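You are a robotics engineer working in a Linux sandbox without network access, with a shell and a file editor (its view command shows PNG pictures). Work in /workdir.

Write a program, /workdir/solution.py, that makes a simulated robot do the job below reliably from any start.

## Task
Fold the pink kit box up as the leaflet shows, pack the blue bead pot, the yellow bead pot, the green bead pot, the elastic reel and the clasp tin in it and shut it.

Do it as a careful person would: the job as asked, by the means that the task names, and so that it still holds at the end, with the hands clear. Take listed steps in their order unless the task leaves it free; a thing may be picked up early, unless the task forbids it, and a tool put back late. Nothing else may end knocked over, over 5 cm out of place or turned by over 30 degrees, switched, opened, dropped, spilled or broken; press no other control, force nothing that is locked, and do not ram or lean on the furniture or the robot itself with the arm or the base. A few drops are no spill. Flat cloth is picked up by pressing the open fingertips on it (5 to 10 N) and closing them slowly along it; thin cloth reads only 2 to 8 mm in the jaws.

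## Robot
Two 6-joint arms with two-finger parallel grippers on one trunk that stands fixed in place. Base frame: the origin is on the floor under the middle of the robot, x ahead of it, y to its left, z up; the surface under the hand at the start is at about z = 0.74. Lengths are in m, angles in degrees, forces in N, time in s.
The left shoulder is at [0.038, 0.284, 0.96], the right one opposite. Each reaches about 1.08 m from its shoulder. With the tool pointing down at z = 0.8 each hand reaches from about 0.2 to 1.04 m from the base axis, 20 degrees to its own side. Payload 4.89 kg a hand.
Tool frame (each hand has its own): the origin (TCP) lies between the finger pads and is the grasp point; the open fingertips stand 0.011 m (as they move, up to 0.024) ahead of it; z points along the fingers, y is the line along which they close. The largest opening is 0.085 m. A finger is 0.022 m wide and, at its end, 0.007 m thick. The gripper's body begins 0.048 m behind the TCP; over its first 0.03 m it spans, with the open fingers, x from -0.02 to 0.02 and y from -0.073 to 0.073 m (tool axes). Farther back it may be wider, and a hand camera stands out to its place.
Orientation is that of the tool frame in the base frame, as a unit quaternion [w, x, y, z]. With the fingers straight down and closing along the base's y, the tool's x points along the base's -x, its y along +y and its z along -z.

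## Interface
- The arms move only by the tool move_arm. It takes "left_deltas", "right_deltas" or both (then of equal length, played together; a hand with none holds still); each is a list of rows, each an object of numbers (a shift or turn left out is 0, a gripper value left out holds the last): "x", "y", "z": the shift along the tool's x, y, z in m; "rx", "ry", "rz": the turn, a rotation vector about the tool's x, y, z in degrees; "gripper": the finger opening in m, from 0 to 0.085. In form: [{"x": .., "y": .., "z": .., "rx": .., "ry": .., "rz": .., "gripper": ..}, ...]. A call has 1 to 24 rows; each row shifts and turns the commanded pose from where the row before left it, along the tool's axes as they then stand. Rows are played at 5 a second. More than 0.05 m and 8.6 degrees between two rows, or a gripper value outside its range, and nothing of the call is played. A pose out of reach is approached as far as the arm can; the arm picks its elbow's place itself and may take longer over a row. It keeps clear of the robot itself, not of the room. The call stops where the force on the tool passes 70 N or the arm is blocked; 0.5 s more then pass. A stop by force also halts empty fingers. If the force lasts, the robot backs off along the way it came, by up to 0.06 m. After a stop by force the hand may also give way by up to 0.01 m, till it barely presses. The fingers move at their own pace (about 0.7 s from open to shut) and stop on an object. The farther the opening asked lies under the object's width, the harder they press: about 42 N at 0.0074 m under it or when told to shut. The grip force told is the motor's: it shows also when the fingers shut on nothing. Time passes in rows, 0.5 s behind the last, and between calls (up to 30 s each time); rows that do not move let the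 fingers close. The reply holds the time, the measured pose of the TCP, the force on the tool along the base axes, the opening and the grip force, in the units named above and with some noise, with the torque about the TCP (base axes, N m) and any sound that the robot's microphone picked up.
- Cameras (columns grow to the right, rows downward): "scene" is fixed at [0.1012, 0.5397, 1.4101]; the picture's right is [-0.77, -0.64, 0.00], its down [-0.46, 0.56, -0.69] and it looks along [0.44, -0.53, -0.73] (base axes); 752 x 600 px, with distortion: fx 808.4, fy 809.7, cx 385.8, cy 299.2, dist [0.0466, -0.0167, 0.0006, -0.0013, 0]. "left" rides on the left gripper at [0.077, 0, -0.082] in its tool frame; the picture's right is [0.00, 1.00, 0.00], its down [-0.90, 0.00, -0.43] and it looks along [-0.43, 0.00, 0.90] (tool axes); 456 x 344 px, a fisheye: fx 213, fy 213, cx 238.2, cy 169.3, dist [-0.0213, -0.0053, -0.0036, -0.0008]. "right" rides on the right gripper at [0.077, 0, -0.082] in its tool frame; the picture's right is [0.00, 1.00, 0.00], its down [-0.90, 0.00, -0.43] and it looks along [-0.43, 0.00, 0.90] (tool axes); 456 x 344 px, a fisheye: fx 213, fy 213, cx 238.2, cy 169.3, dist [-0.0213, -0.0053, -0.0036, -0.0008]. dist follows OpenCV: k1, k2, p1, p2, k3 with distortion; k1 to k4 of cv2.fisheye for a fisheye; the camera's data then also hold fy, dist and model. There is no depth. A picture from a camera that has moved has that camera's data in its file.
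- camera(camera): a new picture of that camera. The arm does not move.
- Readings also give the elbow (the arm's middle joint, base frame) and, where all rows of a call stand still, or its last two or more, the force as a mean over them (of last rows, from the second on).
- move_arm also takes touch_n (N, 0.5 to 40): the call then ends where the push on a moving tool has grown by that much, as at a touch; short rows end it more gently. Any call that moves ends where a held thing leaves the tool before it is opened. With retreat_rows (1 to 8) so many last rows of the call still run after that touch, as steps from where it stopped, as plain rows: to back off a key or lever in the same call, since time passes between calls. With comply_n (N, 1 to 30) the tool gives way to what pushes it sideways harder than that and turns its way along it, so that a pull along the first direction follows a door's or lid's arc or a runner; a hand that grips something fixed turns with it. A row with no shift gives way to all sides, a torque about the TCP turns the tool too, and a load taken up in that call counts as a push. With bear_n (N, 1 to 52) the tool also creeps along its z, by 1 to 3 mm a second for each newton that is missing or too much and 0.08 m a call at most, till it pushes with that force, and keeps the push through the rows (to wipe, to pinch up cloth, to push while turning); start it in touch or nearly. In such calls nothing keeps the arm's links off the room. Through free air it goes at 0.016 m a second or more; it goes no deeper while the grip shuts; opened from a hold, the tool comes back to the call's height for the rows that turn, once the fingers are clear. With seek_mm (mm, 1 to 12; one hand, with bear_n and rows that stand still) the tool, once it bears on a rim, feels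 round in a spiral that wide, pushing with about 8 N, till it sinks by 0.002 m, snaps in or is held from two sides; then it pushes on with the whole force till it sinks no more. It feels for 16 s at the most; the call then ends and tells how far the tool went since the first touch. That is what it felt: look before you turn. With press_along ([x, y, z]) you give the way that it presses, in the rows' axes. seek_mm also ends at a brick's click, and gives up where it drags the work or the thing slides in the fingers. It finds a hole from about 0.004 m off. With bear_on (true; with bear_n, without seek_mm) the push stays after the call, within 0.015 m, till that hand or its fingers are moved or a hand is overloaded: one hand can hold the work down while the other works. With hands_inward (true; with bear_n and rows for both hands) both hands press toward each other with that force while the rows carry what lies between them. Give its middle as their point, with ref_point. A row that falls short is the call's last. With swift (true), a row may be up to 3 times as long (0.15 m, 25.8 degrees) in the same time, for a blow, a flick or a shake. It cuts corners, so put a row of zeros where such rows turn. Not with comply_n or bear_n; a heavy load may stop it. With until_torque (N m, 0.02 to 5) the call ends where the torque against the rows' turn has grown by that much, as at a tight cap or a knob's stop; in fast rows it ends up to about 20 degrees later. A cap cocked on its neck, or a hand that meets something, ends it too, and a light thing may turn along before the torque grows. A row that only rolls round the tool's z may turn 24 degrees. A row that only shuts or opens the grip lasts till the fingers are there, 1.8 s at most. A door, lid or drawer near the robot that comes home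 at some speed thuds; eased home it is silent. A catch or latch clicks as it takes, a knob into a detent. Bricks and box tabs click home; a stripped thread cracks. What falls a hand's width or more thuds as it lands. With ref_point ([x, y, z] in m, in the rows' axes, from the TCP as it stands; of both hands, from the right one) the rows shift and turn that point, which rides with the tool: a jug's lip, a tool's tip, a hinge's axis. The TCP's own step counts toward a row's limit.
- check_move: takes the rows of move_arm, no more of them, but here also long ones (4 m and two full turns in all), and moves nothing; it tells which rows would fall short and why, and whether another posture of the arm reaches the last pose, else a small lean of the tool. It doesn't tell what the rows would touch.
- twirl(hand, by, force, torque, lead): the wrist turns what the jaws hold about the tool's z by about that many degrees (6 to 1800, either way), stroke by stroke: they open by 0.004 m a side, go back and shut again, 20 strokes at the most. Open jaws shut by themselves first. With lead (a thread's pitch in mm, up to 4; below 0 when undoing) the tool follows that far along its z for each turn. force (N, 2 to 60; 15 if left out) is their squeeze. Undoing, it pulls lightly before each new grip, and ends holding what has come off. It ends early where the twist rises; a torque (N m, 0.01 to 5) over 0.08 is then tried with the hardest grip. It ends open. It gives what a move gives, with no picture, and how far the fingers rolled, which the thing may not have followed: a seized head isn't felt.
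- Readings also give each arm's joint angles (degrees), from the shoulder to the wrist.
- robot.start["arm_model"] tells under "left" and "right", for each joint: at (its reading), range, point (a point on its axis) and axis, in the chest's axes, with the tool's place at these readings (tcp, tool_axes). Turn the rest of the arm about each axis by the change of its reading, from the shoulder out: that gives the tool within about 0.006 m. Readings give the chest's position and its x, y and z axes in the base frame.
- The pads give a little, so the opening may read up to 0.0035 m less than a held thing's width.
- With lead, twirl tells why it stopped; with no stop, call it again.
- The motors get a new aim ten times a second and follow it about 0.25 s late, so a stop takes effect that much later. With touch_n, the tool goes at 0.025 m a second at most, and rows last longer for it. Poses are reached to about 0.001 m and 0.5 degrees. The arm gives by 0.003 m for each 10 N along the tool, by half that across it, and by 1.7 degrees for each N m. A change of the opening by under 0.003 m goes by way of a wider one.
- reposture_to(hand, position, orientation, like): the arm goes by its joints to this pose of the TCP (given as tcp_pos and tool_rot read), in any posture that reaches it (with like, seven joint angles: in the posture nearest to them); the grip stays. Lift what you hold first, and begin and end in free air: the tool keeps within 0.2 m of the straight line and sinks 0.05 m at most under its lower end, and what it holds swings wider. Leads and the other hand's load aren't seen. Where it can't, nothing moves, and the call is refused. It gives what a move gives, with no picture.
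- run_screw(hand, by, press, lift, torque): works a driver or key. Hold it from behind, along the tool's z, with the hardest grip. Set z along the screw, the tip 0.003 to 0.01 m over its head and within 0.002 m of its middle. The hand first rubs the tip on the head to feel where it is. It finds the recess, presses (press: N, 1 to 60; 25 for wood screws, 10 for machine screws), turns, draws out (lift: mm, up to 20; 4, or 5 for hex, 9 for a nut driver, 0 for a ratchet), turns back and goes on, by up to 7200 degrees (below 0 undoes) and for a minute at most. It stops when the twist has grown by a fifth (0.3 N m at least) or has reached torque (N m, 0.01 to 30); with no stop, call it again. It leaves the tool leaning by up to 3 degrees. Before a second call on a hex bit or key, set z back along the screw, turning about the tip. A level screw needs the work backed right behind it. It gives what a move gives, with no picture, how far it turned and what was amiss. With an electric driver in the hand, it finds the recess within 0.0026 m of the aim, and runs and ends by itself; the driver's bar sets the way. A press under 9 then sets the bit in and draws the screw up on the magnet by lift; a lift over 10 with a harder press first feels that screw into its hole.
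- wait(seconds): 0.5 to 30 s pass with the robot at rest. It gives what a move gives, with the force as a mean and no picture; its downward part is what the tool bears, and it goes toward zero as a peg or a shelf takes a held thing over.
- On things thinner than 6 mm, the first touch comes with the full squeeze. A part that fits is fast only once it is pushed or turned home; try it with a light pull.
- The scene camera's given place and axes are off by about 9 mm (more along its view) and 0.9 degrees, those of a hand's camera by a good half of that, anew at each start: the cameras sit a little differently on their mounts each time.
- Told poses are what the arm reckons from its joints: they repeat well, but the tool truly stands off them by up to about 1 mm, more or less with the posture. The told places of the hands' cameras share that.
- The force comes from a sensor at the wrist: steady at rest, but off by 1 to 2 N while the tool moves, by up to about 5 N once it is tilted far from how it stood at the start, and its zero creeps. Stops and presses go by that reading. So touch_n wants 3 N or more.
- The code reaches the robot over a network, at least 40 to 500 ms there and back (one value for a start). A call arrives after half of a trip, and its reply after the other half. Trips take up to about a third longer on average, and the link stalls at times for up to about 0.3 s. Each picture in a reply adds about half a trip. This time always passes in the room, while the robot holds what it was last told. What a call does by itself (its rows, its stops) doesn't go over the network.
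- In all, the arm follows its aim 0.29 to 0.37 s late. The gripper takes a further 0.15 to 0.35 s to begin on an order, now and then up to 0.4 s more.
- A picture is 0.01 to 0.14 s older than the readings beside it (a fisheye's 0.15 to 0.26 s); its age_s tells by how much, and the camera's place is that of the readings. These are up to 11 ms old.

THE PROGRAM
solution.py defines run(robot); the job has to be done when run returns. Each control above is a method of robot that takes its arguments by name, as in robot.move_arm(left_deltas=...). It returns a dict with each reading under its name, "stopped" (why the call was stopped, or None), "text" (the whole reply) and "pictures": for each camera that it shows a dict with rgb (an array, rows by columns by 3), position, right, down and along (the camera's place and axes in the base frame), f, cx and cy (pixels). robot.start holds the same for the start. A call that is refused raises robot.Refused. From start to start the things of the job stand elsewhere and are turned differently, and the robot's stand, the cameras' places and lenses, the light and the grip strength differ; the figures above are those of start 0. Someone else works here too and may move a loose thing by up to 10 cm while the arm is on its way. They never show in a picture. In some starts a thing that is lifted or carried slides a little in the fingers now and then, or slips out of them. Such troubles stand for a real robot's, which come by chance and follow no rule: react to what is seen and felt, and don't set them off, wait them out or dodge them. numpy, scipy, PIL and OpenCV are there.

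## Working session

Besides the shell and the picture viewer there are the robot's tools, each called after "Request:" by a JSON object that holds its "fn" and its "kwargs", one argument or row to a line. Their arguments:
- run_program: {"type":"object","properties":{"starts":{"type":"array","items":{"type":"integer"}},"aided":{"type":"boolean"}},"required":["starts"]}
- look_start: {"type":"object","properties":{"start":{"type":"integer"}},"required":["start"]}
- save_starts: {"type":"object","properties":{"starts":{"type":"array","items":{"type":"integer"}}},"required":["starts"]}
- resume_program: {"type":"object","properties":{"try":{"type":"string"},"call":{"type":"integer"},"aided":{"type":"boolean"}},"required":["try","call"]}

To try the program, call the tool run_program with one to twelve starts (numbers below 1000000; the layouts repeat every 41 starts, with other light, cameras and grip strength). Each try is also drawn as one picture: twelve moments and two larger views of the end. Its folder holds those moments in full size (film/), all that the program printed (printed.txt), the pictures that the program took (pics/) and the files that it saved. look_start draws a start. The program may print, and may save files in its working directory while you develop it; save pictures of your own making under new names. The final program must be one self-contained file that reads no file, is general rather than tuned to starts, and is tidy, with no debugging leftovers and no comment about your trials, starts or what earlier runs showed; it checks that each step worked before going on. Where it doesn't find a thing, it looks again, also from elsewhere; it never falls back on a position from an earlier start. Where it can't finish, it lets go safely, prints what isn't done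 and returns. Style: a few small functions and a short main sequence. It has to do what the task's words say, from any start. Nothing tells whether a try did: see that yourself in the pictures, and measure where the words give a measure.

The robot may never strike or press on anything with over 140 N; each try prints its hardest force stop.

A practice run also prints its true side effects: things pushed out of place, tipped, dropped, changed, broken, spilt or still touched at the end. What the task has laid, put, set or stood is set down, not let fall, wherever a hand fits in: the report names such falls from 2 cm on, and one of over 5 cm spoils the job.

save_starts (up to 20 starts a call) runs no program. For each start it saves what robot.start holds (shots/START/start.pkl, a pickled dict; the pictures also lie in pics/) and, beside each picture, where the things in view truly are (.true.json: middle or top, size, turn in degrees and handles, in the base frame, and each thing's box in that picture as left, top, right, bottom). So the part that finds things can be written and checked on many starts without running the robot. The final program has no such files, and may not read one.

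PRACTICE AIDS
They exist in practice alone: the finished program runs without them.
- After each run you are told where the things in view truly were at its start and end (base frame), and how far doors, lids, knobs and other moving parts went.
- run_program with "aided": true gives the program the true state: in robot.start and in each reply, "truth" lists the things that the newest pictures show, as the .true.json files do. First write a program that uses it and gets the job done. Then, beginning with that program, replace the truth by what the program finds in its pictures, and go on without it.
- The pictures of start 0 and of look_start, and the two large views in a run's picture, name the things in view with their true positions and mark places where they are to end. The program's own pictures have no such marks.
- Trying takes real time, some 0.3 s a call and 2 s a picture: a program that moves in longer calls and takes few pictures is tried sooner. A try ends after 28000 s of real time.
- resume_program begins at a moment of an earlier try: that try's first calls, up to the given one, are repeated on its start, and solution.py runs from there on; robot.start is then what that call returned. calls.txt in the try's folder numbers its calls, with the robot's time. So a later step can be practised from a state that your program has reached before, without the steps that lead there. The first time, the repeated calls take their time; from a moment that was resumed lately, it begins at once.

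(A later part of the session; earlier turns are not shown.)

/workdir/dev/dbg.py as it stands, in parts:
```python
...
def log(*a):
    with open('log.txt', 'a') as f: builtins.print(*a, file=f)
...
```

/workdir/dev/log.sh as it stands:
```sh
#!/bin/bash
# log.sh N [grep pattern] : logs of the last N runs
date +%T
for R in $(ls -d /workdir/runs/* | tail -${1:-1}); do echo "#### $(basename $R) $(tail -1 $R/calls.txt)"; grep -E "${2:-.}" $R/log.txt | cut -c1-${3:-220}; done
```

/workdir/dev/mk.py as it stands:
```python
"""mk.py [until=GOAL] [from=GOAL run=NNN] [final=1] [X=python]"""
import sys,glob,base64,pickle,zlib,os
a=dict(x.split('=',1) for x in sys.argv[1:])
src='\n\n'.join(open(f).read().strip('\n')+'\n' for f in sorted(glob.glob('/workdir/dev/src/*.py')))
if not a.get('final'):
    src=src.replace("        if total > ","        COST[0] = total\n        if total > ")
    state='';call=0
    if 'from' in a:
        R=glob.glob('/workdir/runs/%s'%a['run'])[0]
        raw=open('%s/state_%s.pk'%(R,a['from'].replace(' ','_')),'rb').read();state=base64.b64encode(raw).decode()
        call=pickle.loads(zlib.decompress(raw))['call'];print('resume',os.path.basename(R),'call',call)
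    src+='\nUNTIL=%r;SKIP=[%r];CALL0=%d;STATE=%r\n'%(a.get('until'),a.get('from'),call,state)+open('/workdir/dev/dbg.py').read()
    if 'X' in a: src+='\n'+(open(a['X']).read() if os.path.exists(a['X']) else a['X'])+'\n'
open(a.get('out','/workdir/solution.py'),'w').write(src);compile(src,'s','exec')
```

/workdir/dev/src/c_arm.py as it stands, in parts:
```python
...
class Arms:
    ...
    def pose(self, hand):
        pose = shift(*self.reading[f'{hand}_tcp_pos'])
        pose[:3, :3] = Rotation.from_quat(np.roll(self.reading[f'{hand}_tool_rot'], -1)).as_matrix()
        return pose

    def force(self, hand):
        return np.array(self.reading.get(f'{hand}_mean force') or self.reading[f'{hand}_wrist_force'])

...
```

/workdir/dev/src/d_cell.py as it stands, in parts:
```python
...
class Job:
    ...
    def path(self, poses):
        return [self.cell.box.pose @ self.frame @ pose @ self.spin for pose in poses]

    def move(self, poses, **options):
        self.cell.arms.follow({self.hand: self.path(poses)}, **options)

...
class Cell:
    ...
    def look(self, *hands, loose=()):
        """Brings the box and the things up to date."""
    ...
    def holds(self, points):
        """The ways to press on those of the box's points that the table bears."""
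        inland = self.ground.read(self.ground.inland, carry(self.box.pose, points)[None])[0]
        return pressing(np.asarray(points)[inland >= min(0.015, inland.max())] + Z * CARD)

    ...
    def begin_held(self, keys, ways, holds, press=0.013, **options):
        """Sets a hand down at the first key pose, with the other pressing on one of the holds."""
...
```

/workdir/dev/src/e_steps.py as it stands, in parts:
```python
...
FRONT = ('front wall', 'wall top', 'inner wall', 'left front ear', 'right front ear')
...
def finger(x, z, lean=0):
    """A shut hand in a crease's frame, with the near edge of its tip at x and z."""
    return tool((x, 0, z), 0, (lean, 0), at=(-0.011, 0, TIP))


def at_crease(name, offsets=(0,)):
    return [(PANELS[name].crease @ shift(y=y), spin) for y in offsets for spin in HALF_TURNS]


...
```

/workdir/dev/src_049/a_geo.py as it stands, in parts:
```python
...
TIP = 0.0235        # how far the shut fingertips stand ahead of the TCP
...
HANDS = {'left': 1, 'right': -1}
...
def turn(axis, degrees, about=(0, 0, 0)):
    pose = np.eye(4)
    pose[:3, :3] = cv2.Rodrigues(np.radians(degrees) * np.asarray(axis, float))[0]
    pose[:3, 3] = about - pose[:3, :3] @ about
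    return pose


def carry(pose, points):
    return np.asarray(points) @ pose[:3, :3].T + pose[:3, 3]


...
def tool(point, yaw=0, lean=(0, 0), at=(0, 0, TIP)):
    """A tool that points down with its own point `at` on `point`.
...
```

```bash
cd /workdir; cat > /tmp/x.py <<'EOF'
def lift_front(cell):
    outside = finger(0.1155, 0.003); A = cell.arms
    job = cell.begin_held([outside], at_crease('front wall'), cell.holds([(0, 0.045, 0)]), touched=FRONT, hands={'left': 0})
    hold = A.aim[cell.holder]
    for step, z, yaw in ((.003, -.0005, 0), (.001, -.0005, 0), (.003, .0006, 0), (.003, -.0005, 10), (.003, -.002, 0), (.0005, -.0005, 0), (.003, -.0005, 0)):
        out = []
        for k in range(3):
            f = lambda x, z=z: finger(x, z) @ turn(Z, yaw)
            job.move([f(.113)] * 3, step=.003); F0 = A.force('left')
            ok = A.move({'left': job.path([f(.104)])}, step=step)
            F = cell.box.pose[:3, :3].T @ A.force('left')
            out.append('%s z0 %.1f y%.0f z%.0f' % ('ok' if ok else 'STOP' + A.reading['stopped'][14:17], F0[2], F[1], F[2]))
            if not ok: A.move({cell.holder: [hold] * 2}, step=.004)
            job.move([f(.1155, .003)], step=.005)
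        log('V', step, z, yaw, out)
    cell.look(*HANDS)
    raise StopIteration
EOF
python3 dev/mk.py from="front wall up" run=052_start1 X=/tmp/x.py; grep -E '^10[3-8] ' runs/052_start1/moves.txt | cut -c1-130
```

```text
resume 052_start1 call 99
104 248.7 lift_front>begin_held>land l5 F[-0.6  0.3 -0.3] g0.0000 r5 F[-0.2  0.4 -0.7] g0.0000
105 250.7 lift_front>begin_held>land l5 F[-0.4  0.4  0. ] g0.0000 r5 F[ 0.   0.1 -0.3] g0.0000
106 253.0 lift_front>begin_held l0 F[-0.8  0.8  0.3] g0.0000 r7 F[-7.2 -6.3 37.9] g0.0000
107 254.7 lift_front l22 F[0.  0.  1.1] g0.0000 r0 F[0.2 0.7 3.4] g0.0000
108 257.2 let_go>lift l8 F[-0.1  0.4 -0.6] g0.0000 r8 F[ 0.6 -0.1 -0.7] g0.0000
```

Request:
{"fn": "resume_program", "kwargs": {
  "try": "052_start1",
  "call": 99
}}

```text
start 1: the program ran to its end; ended at 364 s after 72 calls; force stops 0; side effects: kit box is still touched; picture: runs/053_start1/film.png
truly, at the start (base frame, m): pink kit box middle [0.341, 0.008, 0.741], turned -180.0 degrees; bead pot middle [0.466, 0.201, 0.748], turned -145.0 degrees; pink kit box inside top [0.341, 0.007, 0.743], turned -180.0 degrees; bead pot middle [0.553, 0.154, 0.748], turned -145.0 degrees; bead pot middle [0.556, -0.136, 0.748], turned 127.0 degrees; elastic reel middle [0.523, -0.021, 0.748], turned -111.0 degrees; clasp tin middle [0.534, -0.231, 0.748], turned -153.0 degrees; orange t-shirt middle [0.437, 0.424, 0.77], its own corners (two of the hem, then the upper outer ends) [[0.455, 0.416, 0.745], [0.421, 0.475, 0.745], [0.399, 0.511, 0.749], [0.503, 0.351, 0.745]], the middle of its top edge [0.437, 0.539, 0.745], 24% lying open; pink kit box left lid wing middle [0.433, -0.203, 0.741], turned to 0.0 degrees (shut 90.0, open 0.0); leaflet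 middle [0.714, -0.027, 0.873], turned -87.0 degrees; grey basket middle [0.43, 0.44, 0.76], turned -90.0 degrees; pink kit box lid flap middle [0.342, -0.297, 0.741], turned to 0.0 degrees (shut 90.0, open 0.0); pink kit box left back ear middle [0.443, -0.098, 0.741], turned to 0.0 degrees (shut 90.0, open 0.0); pink kit box left front ear middle [0.443, 0.116, 0.741], turned to -0.0 degrees (shut 90.0, open 0.0); pink kit box lid middle [0.342, -0.2, 0.741], turned to 0.0 degrees (shut 90.0, open 0.0); pink kit box inner wall middle [0.341, 0.172, 0.741], turned to 0.0 degrees (shut 90.0, open 0.0)
truly, at the end (base frame, m): pink kit box middle [0.359, 0.023, 0.741], turned -179.0 degrees; bead pot middle [0.466, 0.201, 0.748], turned -145.0 degrees; pink kit box inside top [0.359, 0.021, 0.743], turned -179.0 degrees; bead pot middle [0.553, 0.154, 0.748], turned -145.0 degrees; bead pot middle [0.556, -0.136, 0.748], turned 127.0 degrees; elastic reel middle [0.523, -0.021, 0.748], turned -111.0 degrees; clasp tin middle [0.534, -0.231, 0.748], turned -153.0 degrees; pink kit box inner wall middle [0.356, 0.186, 0.743], turned to 0.1 degrees (shut 90.0, open 0.0); pink kit box right back ear middle [0.311, -0.057, 0.767], turned to 89.1 degrees (shut 90.0, open 0.0); pink kit box left back ear middle [0.41, -0.055, 0.767], turned to 87.6 degrees (shut 90.0, open 0.0); pink kit box back wall middle [0.361, -0.084, 0.742], turned to 0.4 degrees (shut 90.0, open 0.0); pink kit box wall top middle [0.357, 0.158, 0.742], turned to 0.3 degrees (shut 90.0, open 0.0); pink kit box right side middle [0.282, 0.022, 0.767], turned to 88.4 degrees (shut 90.0, open 0.0); pink kit box left side middle [0.436, 0.024, 0.767], turned to 87.9 degrees (shut 90.0, open 0.0); pink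 kit box front wall middle [0.357, 0.13, 0.742], turned to 1.0 degrees (shut 90.0, open 0.0); pink kit box right front ear middle [0.31, 0.101, 0.767], turned to 87.8 degrees (shut 90.0, open 0.0)
truly, parts that move: pink kit box left lid wing turns from 90 (shut) to 0 (open) degrees: 0 at the start, 0 to 0 on the way, 0 at the end; pink kit box lid flap turns from 90 (shut) to 0 (open) degrees: 0 at the start, 0 to 0 on the way, 0 at the end; pink kit box left back ear turns from 90 (shut) to 0 (open) degrees: 0 at the start, -27.9 to 168 on the way, 87.6 at the end; pink kit box left front ear turns from 90 (shut) to 0 (open) degrees: -0 at the start, -27.9 to 169.8 on the way, 88.5 at the end; pink kit box lid turns from 90 (shut) to 0 (open) degrees: 0 at the start, 0 to 0 on the way, 0 at the end; pink kit box inner wall turns from 90 (shut) to 0 (open) degrees: 0 at the start, 0 to 0.1 on the way, 0.1 at the end; pink kit box wall top turns from 90 (shut) to 0 (open) degrees: -0 at the start, -0 to 0.3 on the way, 0.3 at the end; pink kit box front wall turns from 90 (shut) to 0 (open) degrees: -0 at the start, -0 to 1.1 on the way, 1 at the end
```

```bash
cd /workdir; bash dev/log.sh 1 '^V|Error|PRINT|look'
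```

```text
18:52:54
#### 053_start1 171 364.0 s camera
  103 look rs=86/? rfe=88/? rbe=88/? ls=86/? lfe=88/? lbe=88/?
V 0.003 -0.0005 0 ['ok z0 3.6 y-11 z4', 'ok z0 2.9 y-14 z4', 'ok z0 3.0 y-12 z4']
V 0.001 -0.0005 0 ['ok z0 0.4 y-13 z3', 'ok z0 -0.1 y-12 z-0', 'ok z0 -0.5 y-12 z0']
V 0.003 0.0006 0 ['ok z0 -0.3 y-12 z0', 'ok z0 -0.2 y-12 z-1', 'ok z0 -0.1 y-12 z0']
V 0.003 -0.0005 10 ['ok z0 1.0 y-13 z0', 'ok z0 -0.0 y-14 z0', 'ok z0 0.0 y-13 z-0']
V 0.003 -0.002 0 ['ok z0 2.6 y-13 z5', 'ok z0 2.8 y-11 z4', 'ok z0 2.8 y-10 z4']
V 0.0005 -0.0005 0 ['ok z0 -0.3 y-10 z0', 'ok z0 -0.3 y-10 z0', 'ok z0 0.1 y-10 z-0']
V 0.003 -0.0005 0 ['ok z0 -0.0 y-12 z-0', 'ok z0 -0.1 y-12 z-0', 'ok z0 -0.1 y-11 z0']
  171 look moved[-3.3 -0.6 -0.1]
```

```bash
cd /workdir; cat > /tmp/x.py <<'EOF'
def lift_front(cell):
    outside = finger(0.1155, 0.003); A = cell.arms
    job = cell.begin_held([outside, finger(.07,.064), finger(0,.091)], at_crease('front wall'), cell.holds([(0, 0.045, 0)]), touched=FRONT)
    hold = A.aim[cell.holder]
    for tag, z, dx in (('C', -.0005, .015), ('B', .0012, 0), ('A', -.0005, 0), ('C', -.0005, .015), ('B', .0012, 0), ('A', -.0005, 0)):
        out = []
        for k in range(3):
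            job.move([finger(.1155 + dx, .003)] * 3, step=.005)
            ok = A.move({job.hand: job.path([finger(.109 + dx, z), finger(.1 + dx, z)])}, step=.003)
            F = cell.box.pose[:3, :3].T @ A.force(job.hand); p = carry(np.linalg.inv(cell.box.pose @ job.frame) @ A.pose(job.hand), Z * TIP)
            out.append('%s y%.0f z%.0f at %.1f %.1f' % ('ok' if ok else 'STOP' + A.reading['stopped'][14:17], F[1], F[2], p[0] * 1e3 - 11, p[2] * 1e3))
            if not ok: A.move({cell.holder: [hold] * 2}, step=.004)
        job.move([finger(.1155, .003)], step=.005)
        log('V', tag, out); cell.look(*HANDS)
    raise StopIteration
EOF
python3 dev/mk.py from="front wall up" run=052_start1 X=/tmp/x.py; grep choose runs/052_start1/log.txt | tail -6 | cut -c1-110; grep choose runs/053_start1/log.txt | cut -c1-110
```

```text
resume 052_start1 call 99
  89 choose left spin -120 at [0. 0.] | other tip [-3.   2.4 -0.6] lean [10. 17.] yaw 92 | cost 2.5 (0.7s)
  100 choose left spin 0 at [ 0.  -8.2] | other tip [0.  4.5 0.3] lean [-0.  0.] yaw 90 | cost 3.4 (0.1s)
  110 choose left spin 180 at [ 0.  -8.2] | other tip [0.9 4.  0.6] lean [-17.  10.] yaw -30 | cost 5.3 (0.1s)
  121 choose left spin 180 at [ 0.  -8.2] | other tip [0.9 4.  0.6] lean [-17.  10.] yaw -30 | cost 11.2 (0.1s
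  131 choose left spin 0 at [ 0.  -8.2] | other tip [1.2 4.5 0.7] lean [-20.   0.] yaw -32 | cost 12.1 (0.1s)
  142 choose left spin 0 at [ 0.  -8.2] | other tip [1.2 4.5 0.7] lean [-20.   0.] yaw -32 | cost 18.7 (0.1s)
  100 choose left spin 0 at [ 0.  -8.2] | other tip [0.3 5.  0.5] lean [-10. -17.] yaw 150 | cost 2.6 (0.1s)
```

Request:
{"fn": "resume_program", "kwargs": {
  "try": "052_start1",
  "call": 99
}}

```text
start 1: the program ran to its end; ended at 351 s after 65 calls; force stops 4, the hardest at 70 N; side effects: kit box is still touched; picture: runs/054_start1/film.png
truly, at the start (base frame, m): pink kit box middle [0.341, 0.008, 0.741], turned -180.0 degrees; bead pot middle [0.466, 0.201, 0.748], turned -145.0 degrees; pink kit box inside top [0.341, 0.007, 0.743], turned -180.0 degrees; bead pot middle [0.553, 0.154, 0.748], turned -145.0 degrees; bead pot middle [0.556, -0.136, 0.748], turned 127.0 degrees; elastic reel middle [0.523, -0.021, 0.748], turned -111.0 degrees; clasp tin middle [0.534, -0.231, 0.748], turned -153.0 degrees; orange t-shirt middle [0.437, 0.424, 0.77], its own corners (two of the hem, then the upper outer ends) [[0.455, 0.416, 0.745], [0.421, 0.475, 0.745], [0.399, 0.511, 0.749], [0.503, 0.351, 0.745]], the middle of its top edge [0.437, 0.539, 0.745], 24% lying open; pink kit box left lid wing middle [0.433, -0.203, 0.741], turned to 0.0 degrees (shut 90.0, open 0.0); leaflet middle [0.714, -0.027, 0.873], turned -87.0 degrees; grey basket middle [0.43, 0.44, 0.76], turned -90.0 degrees; pink kit box lid flap middle [0.342, -0.297, 0.741], turned to 0.0 degrees (shut 90.0, open 0.0); pink kit box left back ear middle [0.443, -0.098, 0.741], turned to 0.0 degrees (shut 90.0, open 0.0); pink kit box left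 front ear middle [0.443, 0.116, 0.741], turned to -0.0 degrees (shut 90.0, open 0.0); pink kit box lid middle [0.342, -0.2, 0.741], turned to 0.0 degrees (shut 90.0, open 0.0); pink kit box inner wall middle [0.341, 0.172, 0.741], turned to 0.0 degrees (shut 90.0, open 0.0)
truly, at the end (base frame, m): pink kit box middle [0.361, 0.022, 0.741], turned -179.0 degrees; bead pot middle [0.466, 0.201, 0.748], turned -145.0 degrees; bead pot middle [0.553, 0.154, 0.748], turned -145.0 degrees; bead pot middle [0.556, -0.136, 0.748], turned 127.0 degrees; elastic reel middle [0.523, -0.021, 0.748], turned -111.0 degrees; clasp tin middle [0.534, -0.231, 0.748], turned -153.0 degrees; pink kit box inner wall middle [0.358, 0.185, 0.743], turned to 0.1 degrees (shut 90.0, open 0.0); pink kit box right back ear middle [0.314, -0.058, 0.767], turned to 89.1 degrees (shut 90.0, open 0.0); pink kit box left back ear middle [0.412, -0.056, 0.767], turned to 87.6 degrees (shut 90.0, open 0.0); pink kit box back wall middle [0.364, -0.085, 0.741], turned to 0.4 degrees (shut 90.0, open 0.0); pink kit box wall top middle [0.358, 0.157, 0.743], turned to 0.1 degrees (shut 90.0, open 0.0); pink kit box right side middle [0.284, 0.02, 0.767], turned to 88.3 degrees (shut 90.0, open 0.0); pink kit box left side middle [0.439, 0.023, 0.767], turned to 87.9 degrees (shut 90.0, open 0.0); pink kit box front wall middle [0.359, 0.129, 0.742], turned to 1.0 degrees (shut 90.0, open 0.0); pink kit box right front ear middle [0.312, 0.1, 0.767], turned to 87.8 degrees (shut 90.0, open 0.0); pink kit box left front ear middle [0.408, 0.102, 0.768], turned to 88.4 degrees (shut 90.0, open 0.0)
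truly, parts that move: pink kit box left lid wing turns from 90 (shut) to 0 (open) degrees: 0 at the start, 0 to 0 on the way, 0 at the end; pink kit box lid flap turns from 90 (shut) to 0 (open) degrees: 0 at the start, 0 to 0 on the way, 0 at the end; pink kit box left back ear turns from 90 (shut) to 0 (open) degrees: 0 at the start, 0 to 87.7 on the way, 87.6 at the end; pink kit box left front ear turns from 90 (shut) to 0 (open) degrees: -0 at the start, -0 to 88.5 on the way, 88.4 at the end; pink kit box lid turns from 90 (shut) to 0 (open) degrees: 0 at the start, 0 to 0 on the way, 0 at the end; pink kit box inner wall turns from 90 (shut) to 0 (open) degrees: 0 at the start, 0 to 0.1 on the way, 0.1 at the end; pink kit box left side turns from 90 (shut) to 0 (open) degrees: 88.1 at the start, 87.9 to 88.1 on the way, 87.9 at the end; pink kit box back wall turns from 90 (shut) to 0 (open) degrees: 0.3 at the start, 0.1 to 0.4 on the way, 0.4 at the end
```

```bash
cd /workdir; bash dev/log.sh 1 '^V|Error|PRINT|moved'
```

```text
18:57:17
#### 054_start1 164 351.2 s camera
V C ['ok y-1 z5 at 113.3 0.5', 'ok y1 z7 at 113.1 0.6', 'STOP 6  y-0 z1 at 116.0 1.3']
V B ['ok y-17 z4 at 105.0 0.6', 'ok y-19 z1 at 104.9 0.6', 'ok y-17 z0 at 104.7 0.6']
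V A ['ok y-18 z7 at 104.8 0.4', 'STOP 6  y-1 z0 at 107.5 1.0', 'ok y-18 z8 at 105.0 0.5']
V C ['STOP 6  y1 z2 at 120.7 0.4', 'ok y-1 z3 at 115.1 0.4', 'STOP 7  y0 z-0 at 120.9 0.4']
V B ['ok y-17 z0 at 104.9 1.2', 'ok y-19 z-0 at 104.8 1.4', 'ok y-19 z0 at 104.7 1.5']
V A ['ok y-22 z4 at 105.1 0.5', 'ok y-21 z3 at 105.1 0.8', 'ok y-20 z4 at 105.1 0.6']
```

```bash
cd /workdir; cat > /tmp/x.py <<'EOF'
def lift_front(cell):
    outside = finger(0.1155, 0.003); A = cell.arms
    job = cell.begin_held([outside, finger(.07,.064), finger(0,.091)], at_crease('front wall'), cell.holds([(0, 0.045, 0)]), touched=FRONT)
    hold = A.aim[cell.holder]
    def where():
        F = cell.box.pose[:3, :3].T @ A.force(job.hand); p = carry(np.linalg.inv(cell.box.pose @ job.frame) @ A.pose(job.hand), Z * TIP)
        return 'y%.0f z%.0f @%.1f,%.1f' % (F[1], F[2], p[0] * 1e3 - 11, p[2] * 1e3)
    def go(poses, step=.003):
        ok = A.move({job.hand: job.path(poses)}, step=step)
        if not ok: A.move({cell.holder: [hold] * 2}, step=.004)
        return ok
    for lean in ((0, 0), (0, 3), (-2, 3), (0, 0)):
        f = lambda x, z: tool((x, 0, z), 0, lean, at=(-0.011, 0, TIP)); out = ''
        for k in range(5):
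            job.move([f(.135, .003)] * 3, step=.01)
            out += '.' if go([f(.13, -.001), f(.114, -.001)]) else 'X'
        log('V', lean, out, where())
    for k in range(6):
        job.move([outside] * 3, step=.005); out = []
        for poses in ([finger(.1055, .0008)], [finger(.1055, -.0015)] * 2, [finger(.1035, .001), finger(.1, .0015)]):
            out.append(('.' if go(poses) else 'X') + where())
        log('V D', out)
    raise StopIteration
EOF
python3 dev/mk.py from="front wall up" run=052_start1 X=/tmp/x.py
```

```text
resume 052_start1 call 99
```

Request:
{"fn": "resume_program", "kwargs": {
  "try": "052_start1",
  "call": 99
}}

```text
start 1: the program ran to its end; ended at 397 s after 81 calls; force stops 10, the hardest at 70 N; side effects: kit box is still touched; kit box inner is still touched; picture: runs/055_start1/film.png
truly, at the start (base frame, m): pink kit box middle [0.341, 0.008, 0.741], turned -180.0 degrees; bead pot middle [0.466, 0.201, 0.748], turned -145.0 degrees; pink kit box inside top [0.341, 0.007, 0.743], turned -180.0 degrees; bead pot middle [0.553, 0.154, 0.748], turned -145.0 degrees; bead pot middle [0.556, -0.136, 0.748], turned 127.0 degrees; elastic reel middle [0.523, -0.021, 0.748], turned -111.0 degrees; clasp tin middle [0.534, -0.231, 0.748], turned -153.0 degrees; orange t-shirt middle [0.437, 0.424, 0.77], its own corners (two of the hem, then the upper outer ends) [[0.455, 0.416, 0.745], [0.421, 0.475, 0.745], [0.399, 0.511, 0.749], [0.503, 0.351, 0.745]], the middle of its top edge [0.437, 0.539, 0.745], 24% lying open; pink kit box left lid wing middle [0.433, -0.203, 0.741], turned to 0.0 degrees (shut 90.0, open 0.0); leaflet middle [0.714, -0.027, 0.873], turned -87.0 degrees;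 grey basket middle [0.43, 0.44, 0.76], turned -90.0 degrees; pink kit box lid flap middle [0.342, -0.297, 0.741], turned to 0.0 degrees (shut 90.0, open 0.0); pink kit box left back ear middle [0.443, -0.098, 0.741], turned to 0.0 degrees (shut 90.0, open 0.0); pink kit box left front ear middle [0.443, 0.116, 0.741], turned to -0.0 degrees (shut 90.0, open 0.0); pink kit box lid middle [0.342, -0.2, 0.741], turned to 0.0 degrees (shut 90.0, open 0.0); pink kit box inner wall middle [0.341, 0.172, 0.741], turned to 0.0 degrees (shut 90.0, open 0.0)
truly, at the end (base frame, m): pink kit box middle [0.363, 0.022, 0.741], turned -179.0 degrees; bead pot middle [0.466, 0.201, 0.748], turned -145.0 degrees; pink kit box inside top [0.363, 0.02, 0.743], turned -179.0 degrees; bead pot middle [0.553, 0.154, 0.748], turned -145.0 degrees; bead pot middle [0.556, -0.136, 0.748], turned 127.0 degrees; elastic reel middle [0.523, -0.021, 0.748], turned -111.0 degrees; clasp tin middle [0.534, -0.231, 0.748], turned -153.0 degrees; pink kit box inner wall middle [0.36, 0.185, 0.744], turned to 0.2 degrees (shut 90.0, open 0.0); pink kit box right back ear middle [0.315, -0.058, 0.767], turned to 89.0 degrees (shut 90.0, open 0.0); pink kit box left back ear middle [0.414, -0.056, 0.767], turned to 87.6 degrees (shut 90.0, open 0.0); pink kit box wall top middle [0.36, 0.157, 0.743], turned to 0.5 degrees (shut 90.0, open 0.0); pink kit box back wall middle [0.365, -0.085, 0.741], turned to 0.4 degrees (shut 90.0, open 0.0); pink kit box right side middle [0.286, 0.02, 0.767], turned to 88.3 degrees (shut 90.0, open 0.0); pink kit box left side middle [0.44, 0.023, 0.767], turned to 87.9 degrees (shut 90.0, open 0.0); pink kit box front wall middle [0.361, 0.129, 0.742], turned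 to 1.8 degrees (shut 90.0, open 0.0); pink kit box right front ear middle [0.314, 0.1, 0.767], turned to 87.7 degrees (shut 90.0, open 0.0)
truly, parts that move: pink kit box left lid wing turns from 90 (shut) to 0 (open) degrees: 0 at the start, 0 to 0 on the way, 0 at the end; pink kit box lid flap turns from 90 (shut) to 0 (open) degrees: 0 at the start, 0 to 0 on the way, 0 at the end; pink kit box left back ear turns from 90 (shut) to 0 (open) degrees: 0 at the start, 0 to 87.7 on the way, 87.6 at the end; pink kit box left front ear turns from 90 (shut) to 0 (open) degrees: -0 at the start, -0 to 88.5 on the way, 88.5 at the end; pink kit box lid turns from 90 (shut) to 0 (open) degrees: 0 at the start, 0 to 0 on the way, 0 at the end; pink kit box inner wall turns from 90 (shut) to 0 (open) degrees: 0 at the start, 0 to 0.2 on the way, 0.2 at the end; pink kit box left side turns from 90 (shut) to 0 (open) degrees: 88.1 at the start, 87.9 to 88.1 on the way, 87.9 at the end; pink kit box back wall turns from 90 (shut) to 0 (open) degrees: 0.3 at the start, 0.1 to 0.4 on the way, 0.4 at the end
```

```bash
cd /workdir; bash dev/log.sh 1 '^V|Error|PRINT|moved'
```

```text
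19:01:38
#### 055_start1 180 396.9 s move_arm
V (0, 0) XXXXX y-0 z-0 @122.0,0.4
V (0, 3) ..... y-4 z6 @113.7,0.5
V (-2, 3) ..... y-5 z7 @112.1,0.8
V (0, 0) XXXXX y-1 z-0 @125.1,0.7
V D ['.y-5 z0 @106.4,0.5', '.y-6 z5 @106.4,0.4', '.y-21 z1 @105.8,0.5']
V D ['.y-2 z-0 @105.7,0.5', '.y-1 z5 @105.7,0.4', '.y-18 z-0 @105.2,1.4']
V D ['.y-1 z0 @105.1,1.4', '.y-1 z6 @105.1,0.3', '.y-19 z-0 @104.9,1.0']
V D ['.y-0 z0 @105.2,1.1', '.y-0 z4 @105.2,0.6', '.y-19 z0 @105.0,1.9']
V D ['.y-0 z-0 @105.1,1.3', '.y-1 z2 @105.1,0.2', '.y-19 z0 @104.8,2.0']
V D ['.y-1 z0 @105.1,1.7', '.y-1 z2 @105.0,0.4', '.y-17 z0 @104.9,2.4']
```

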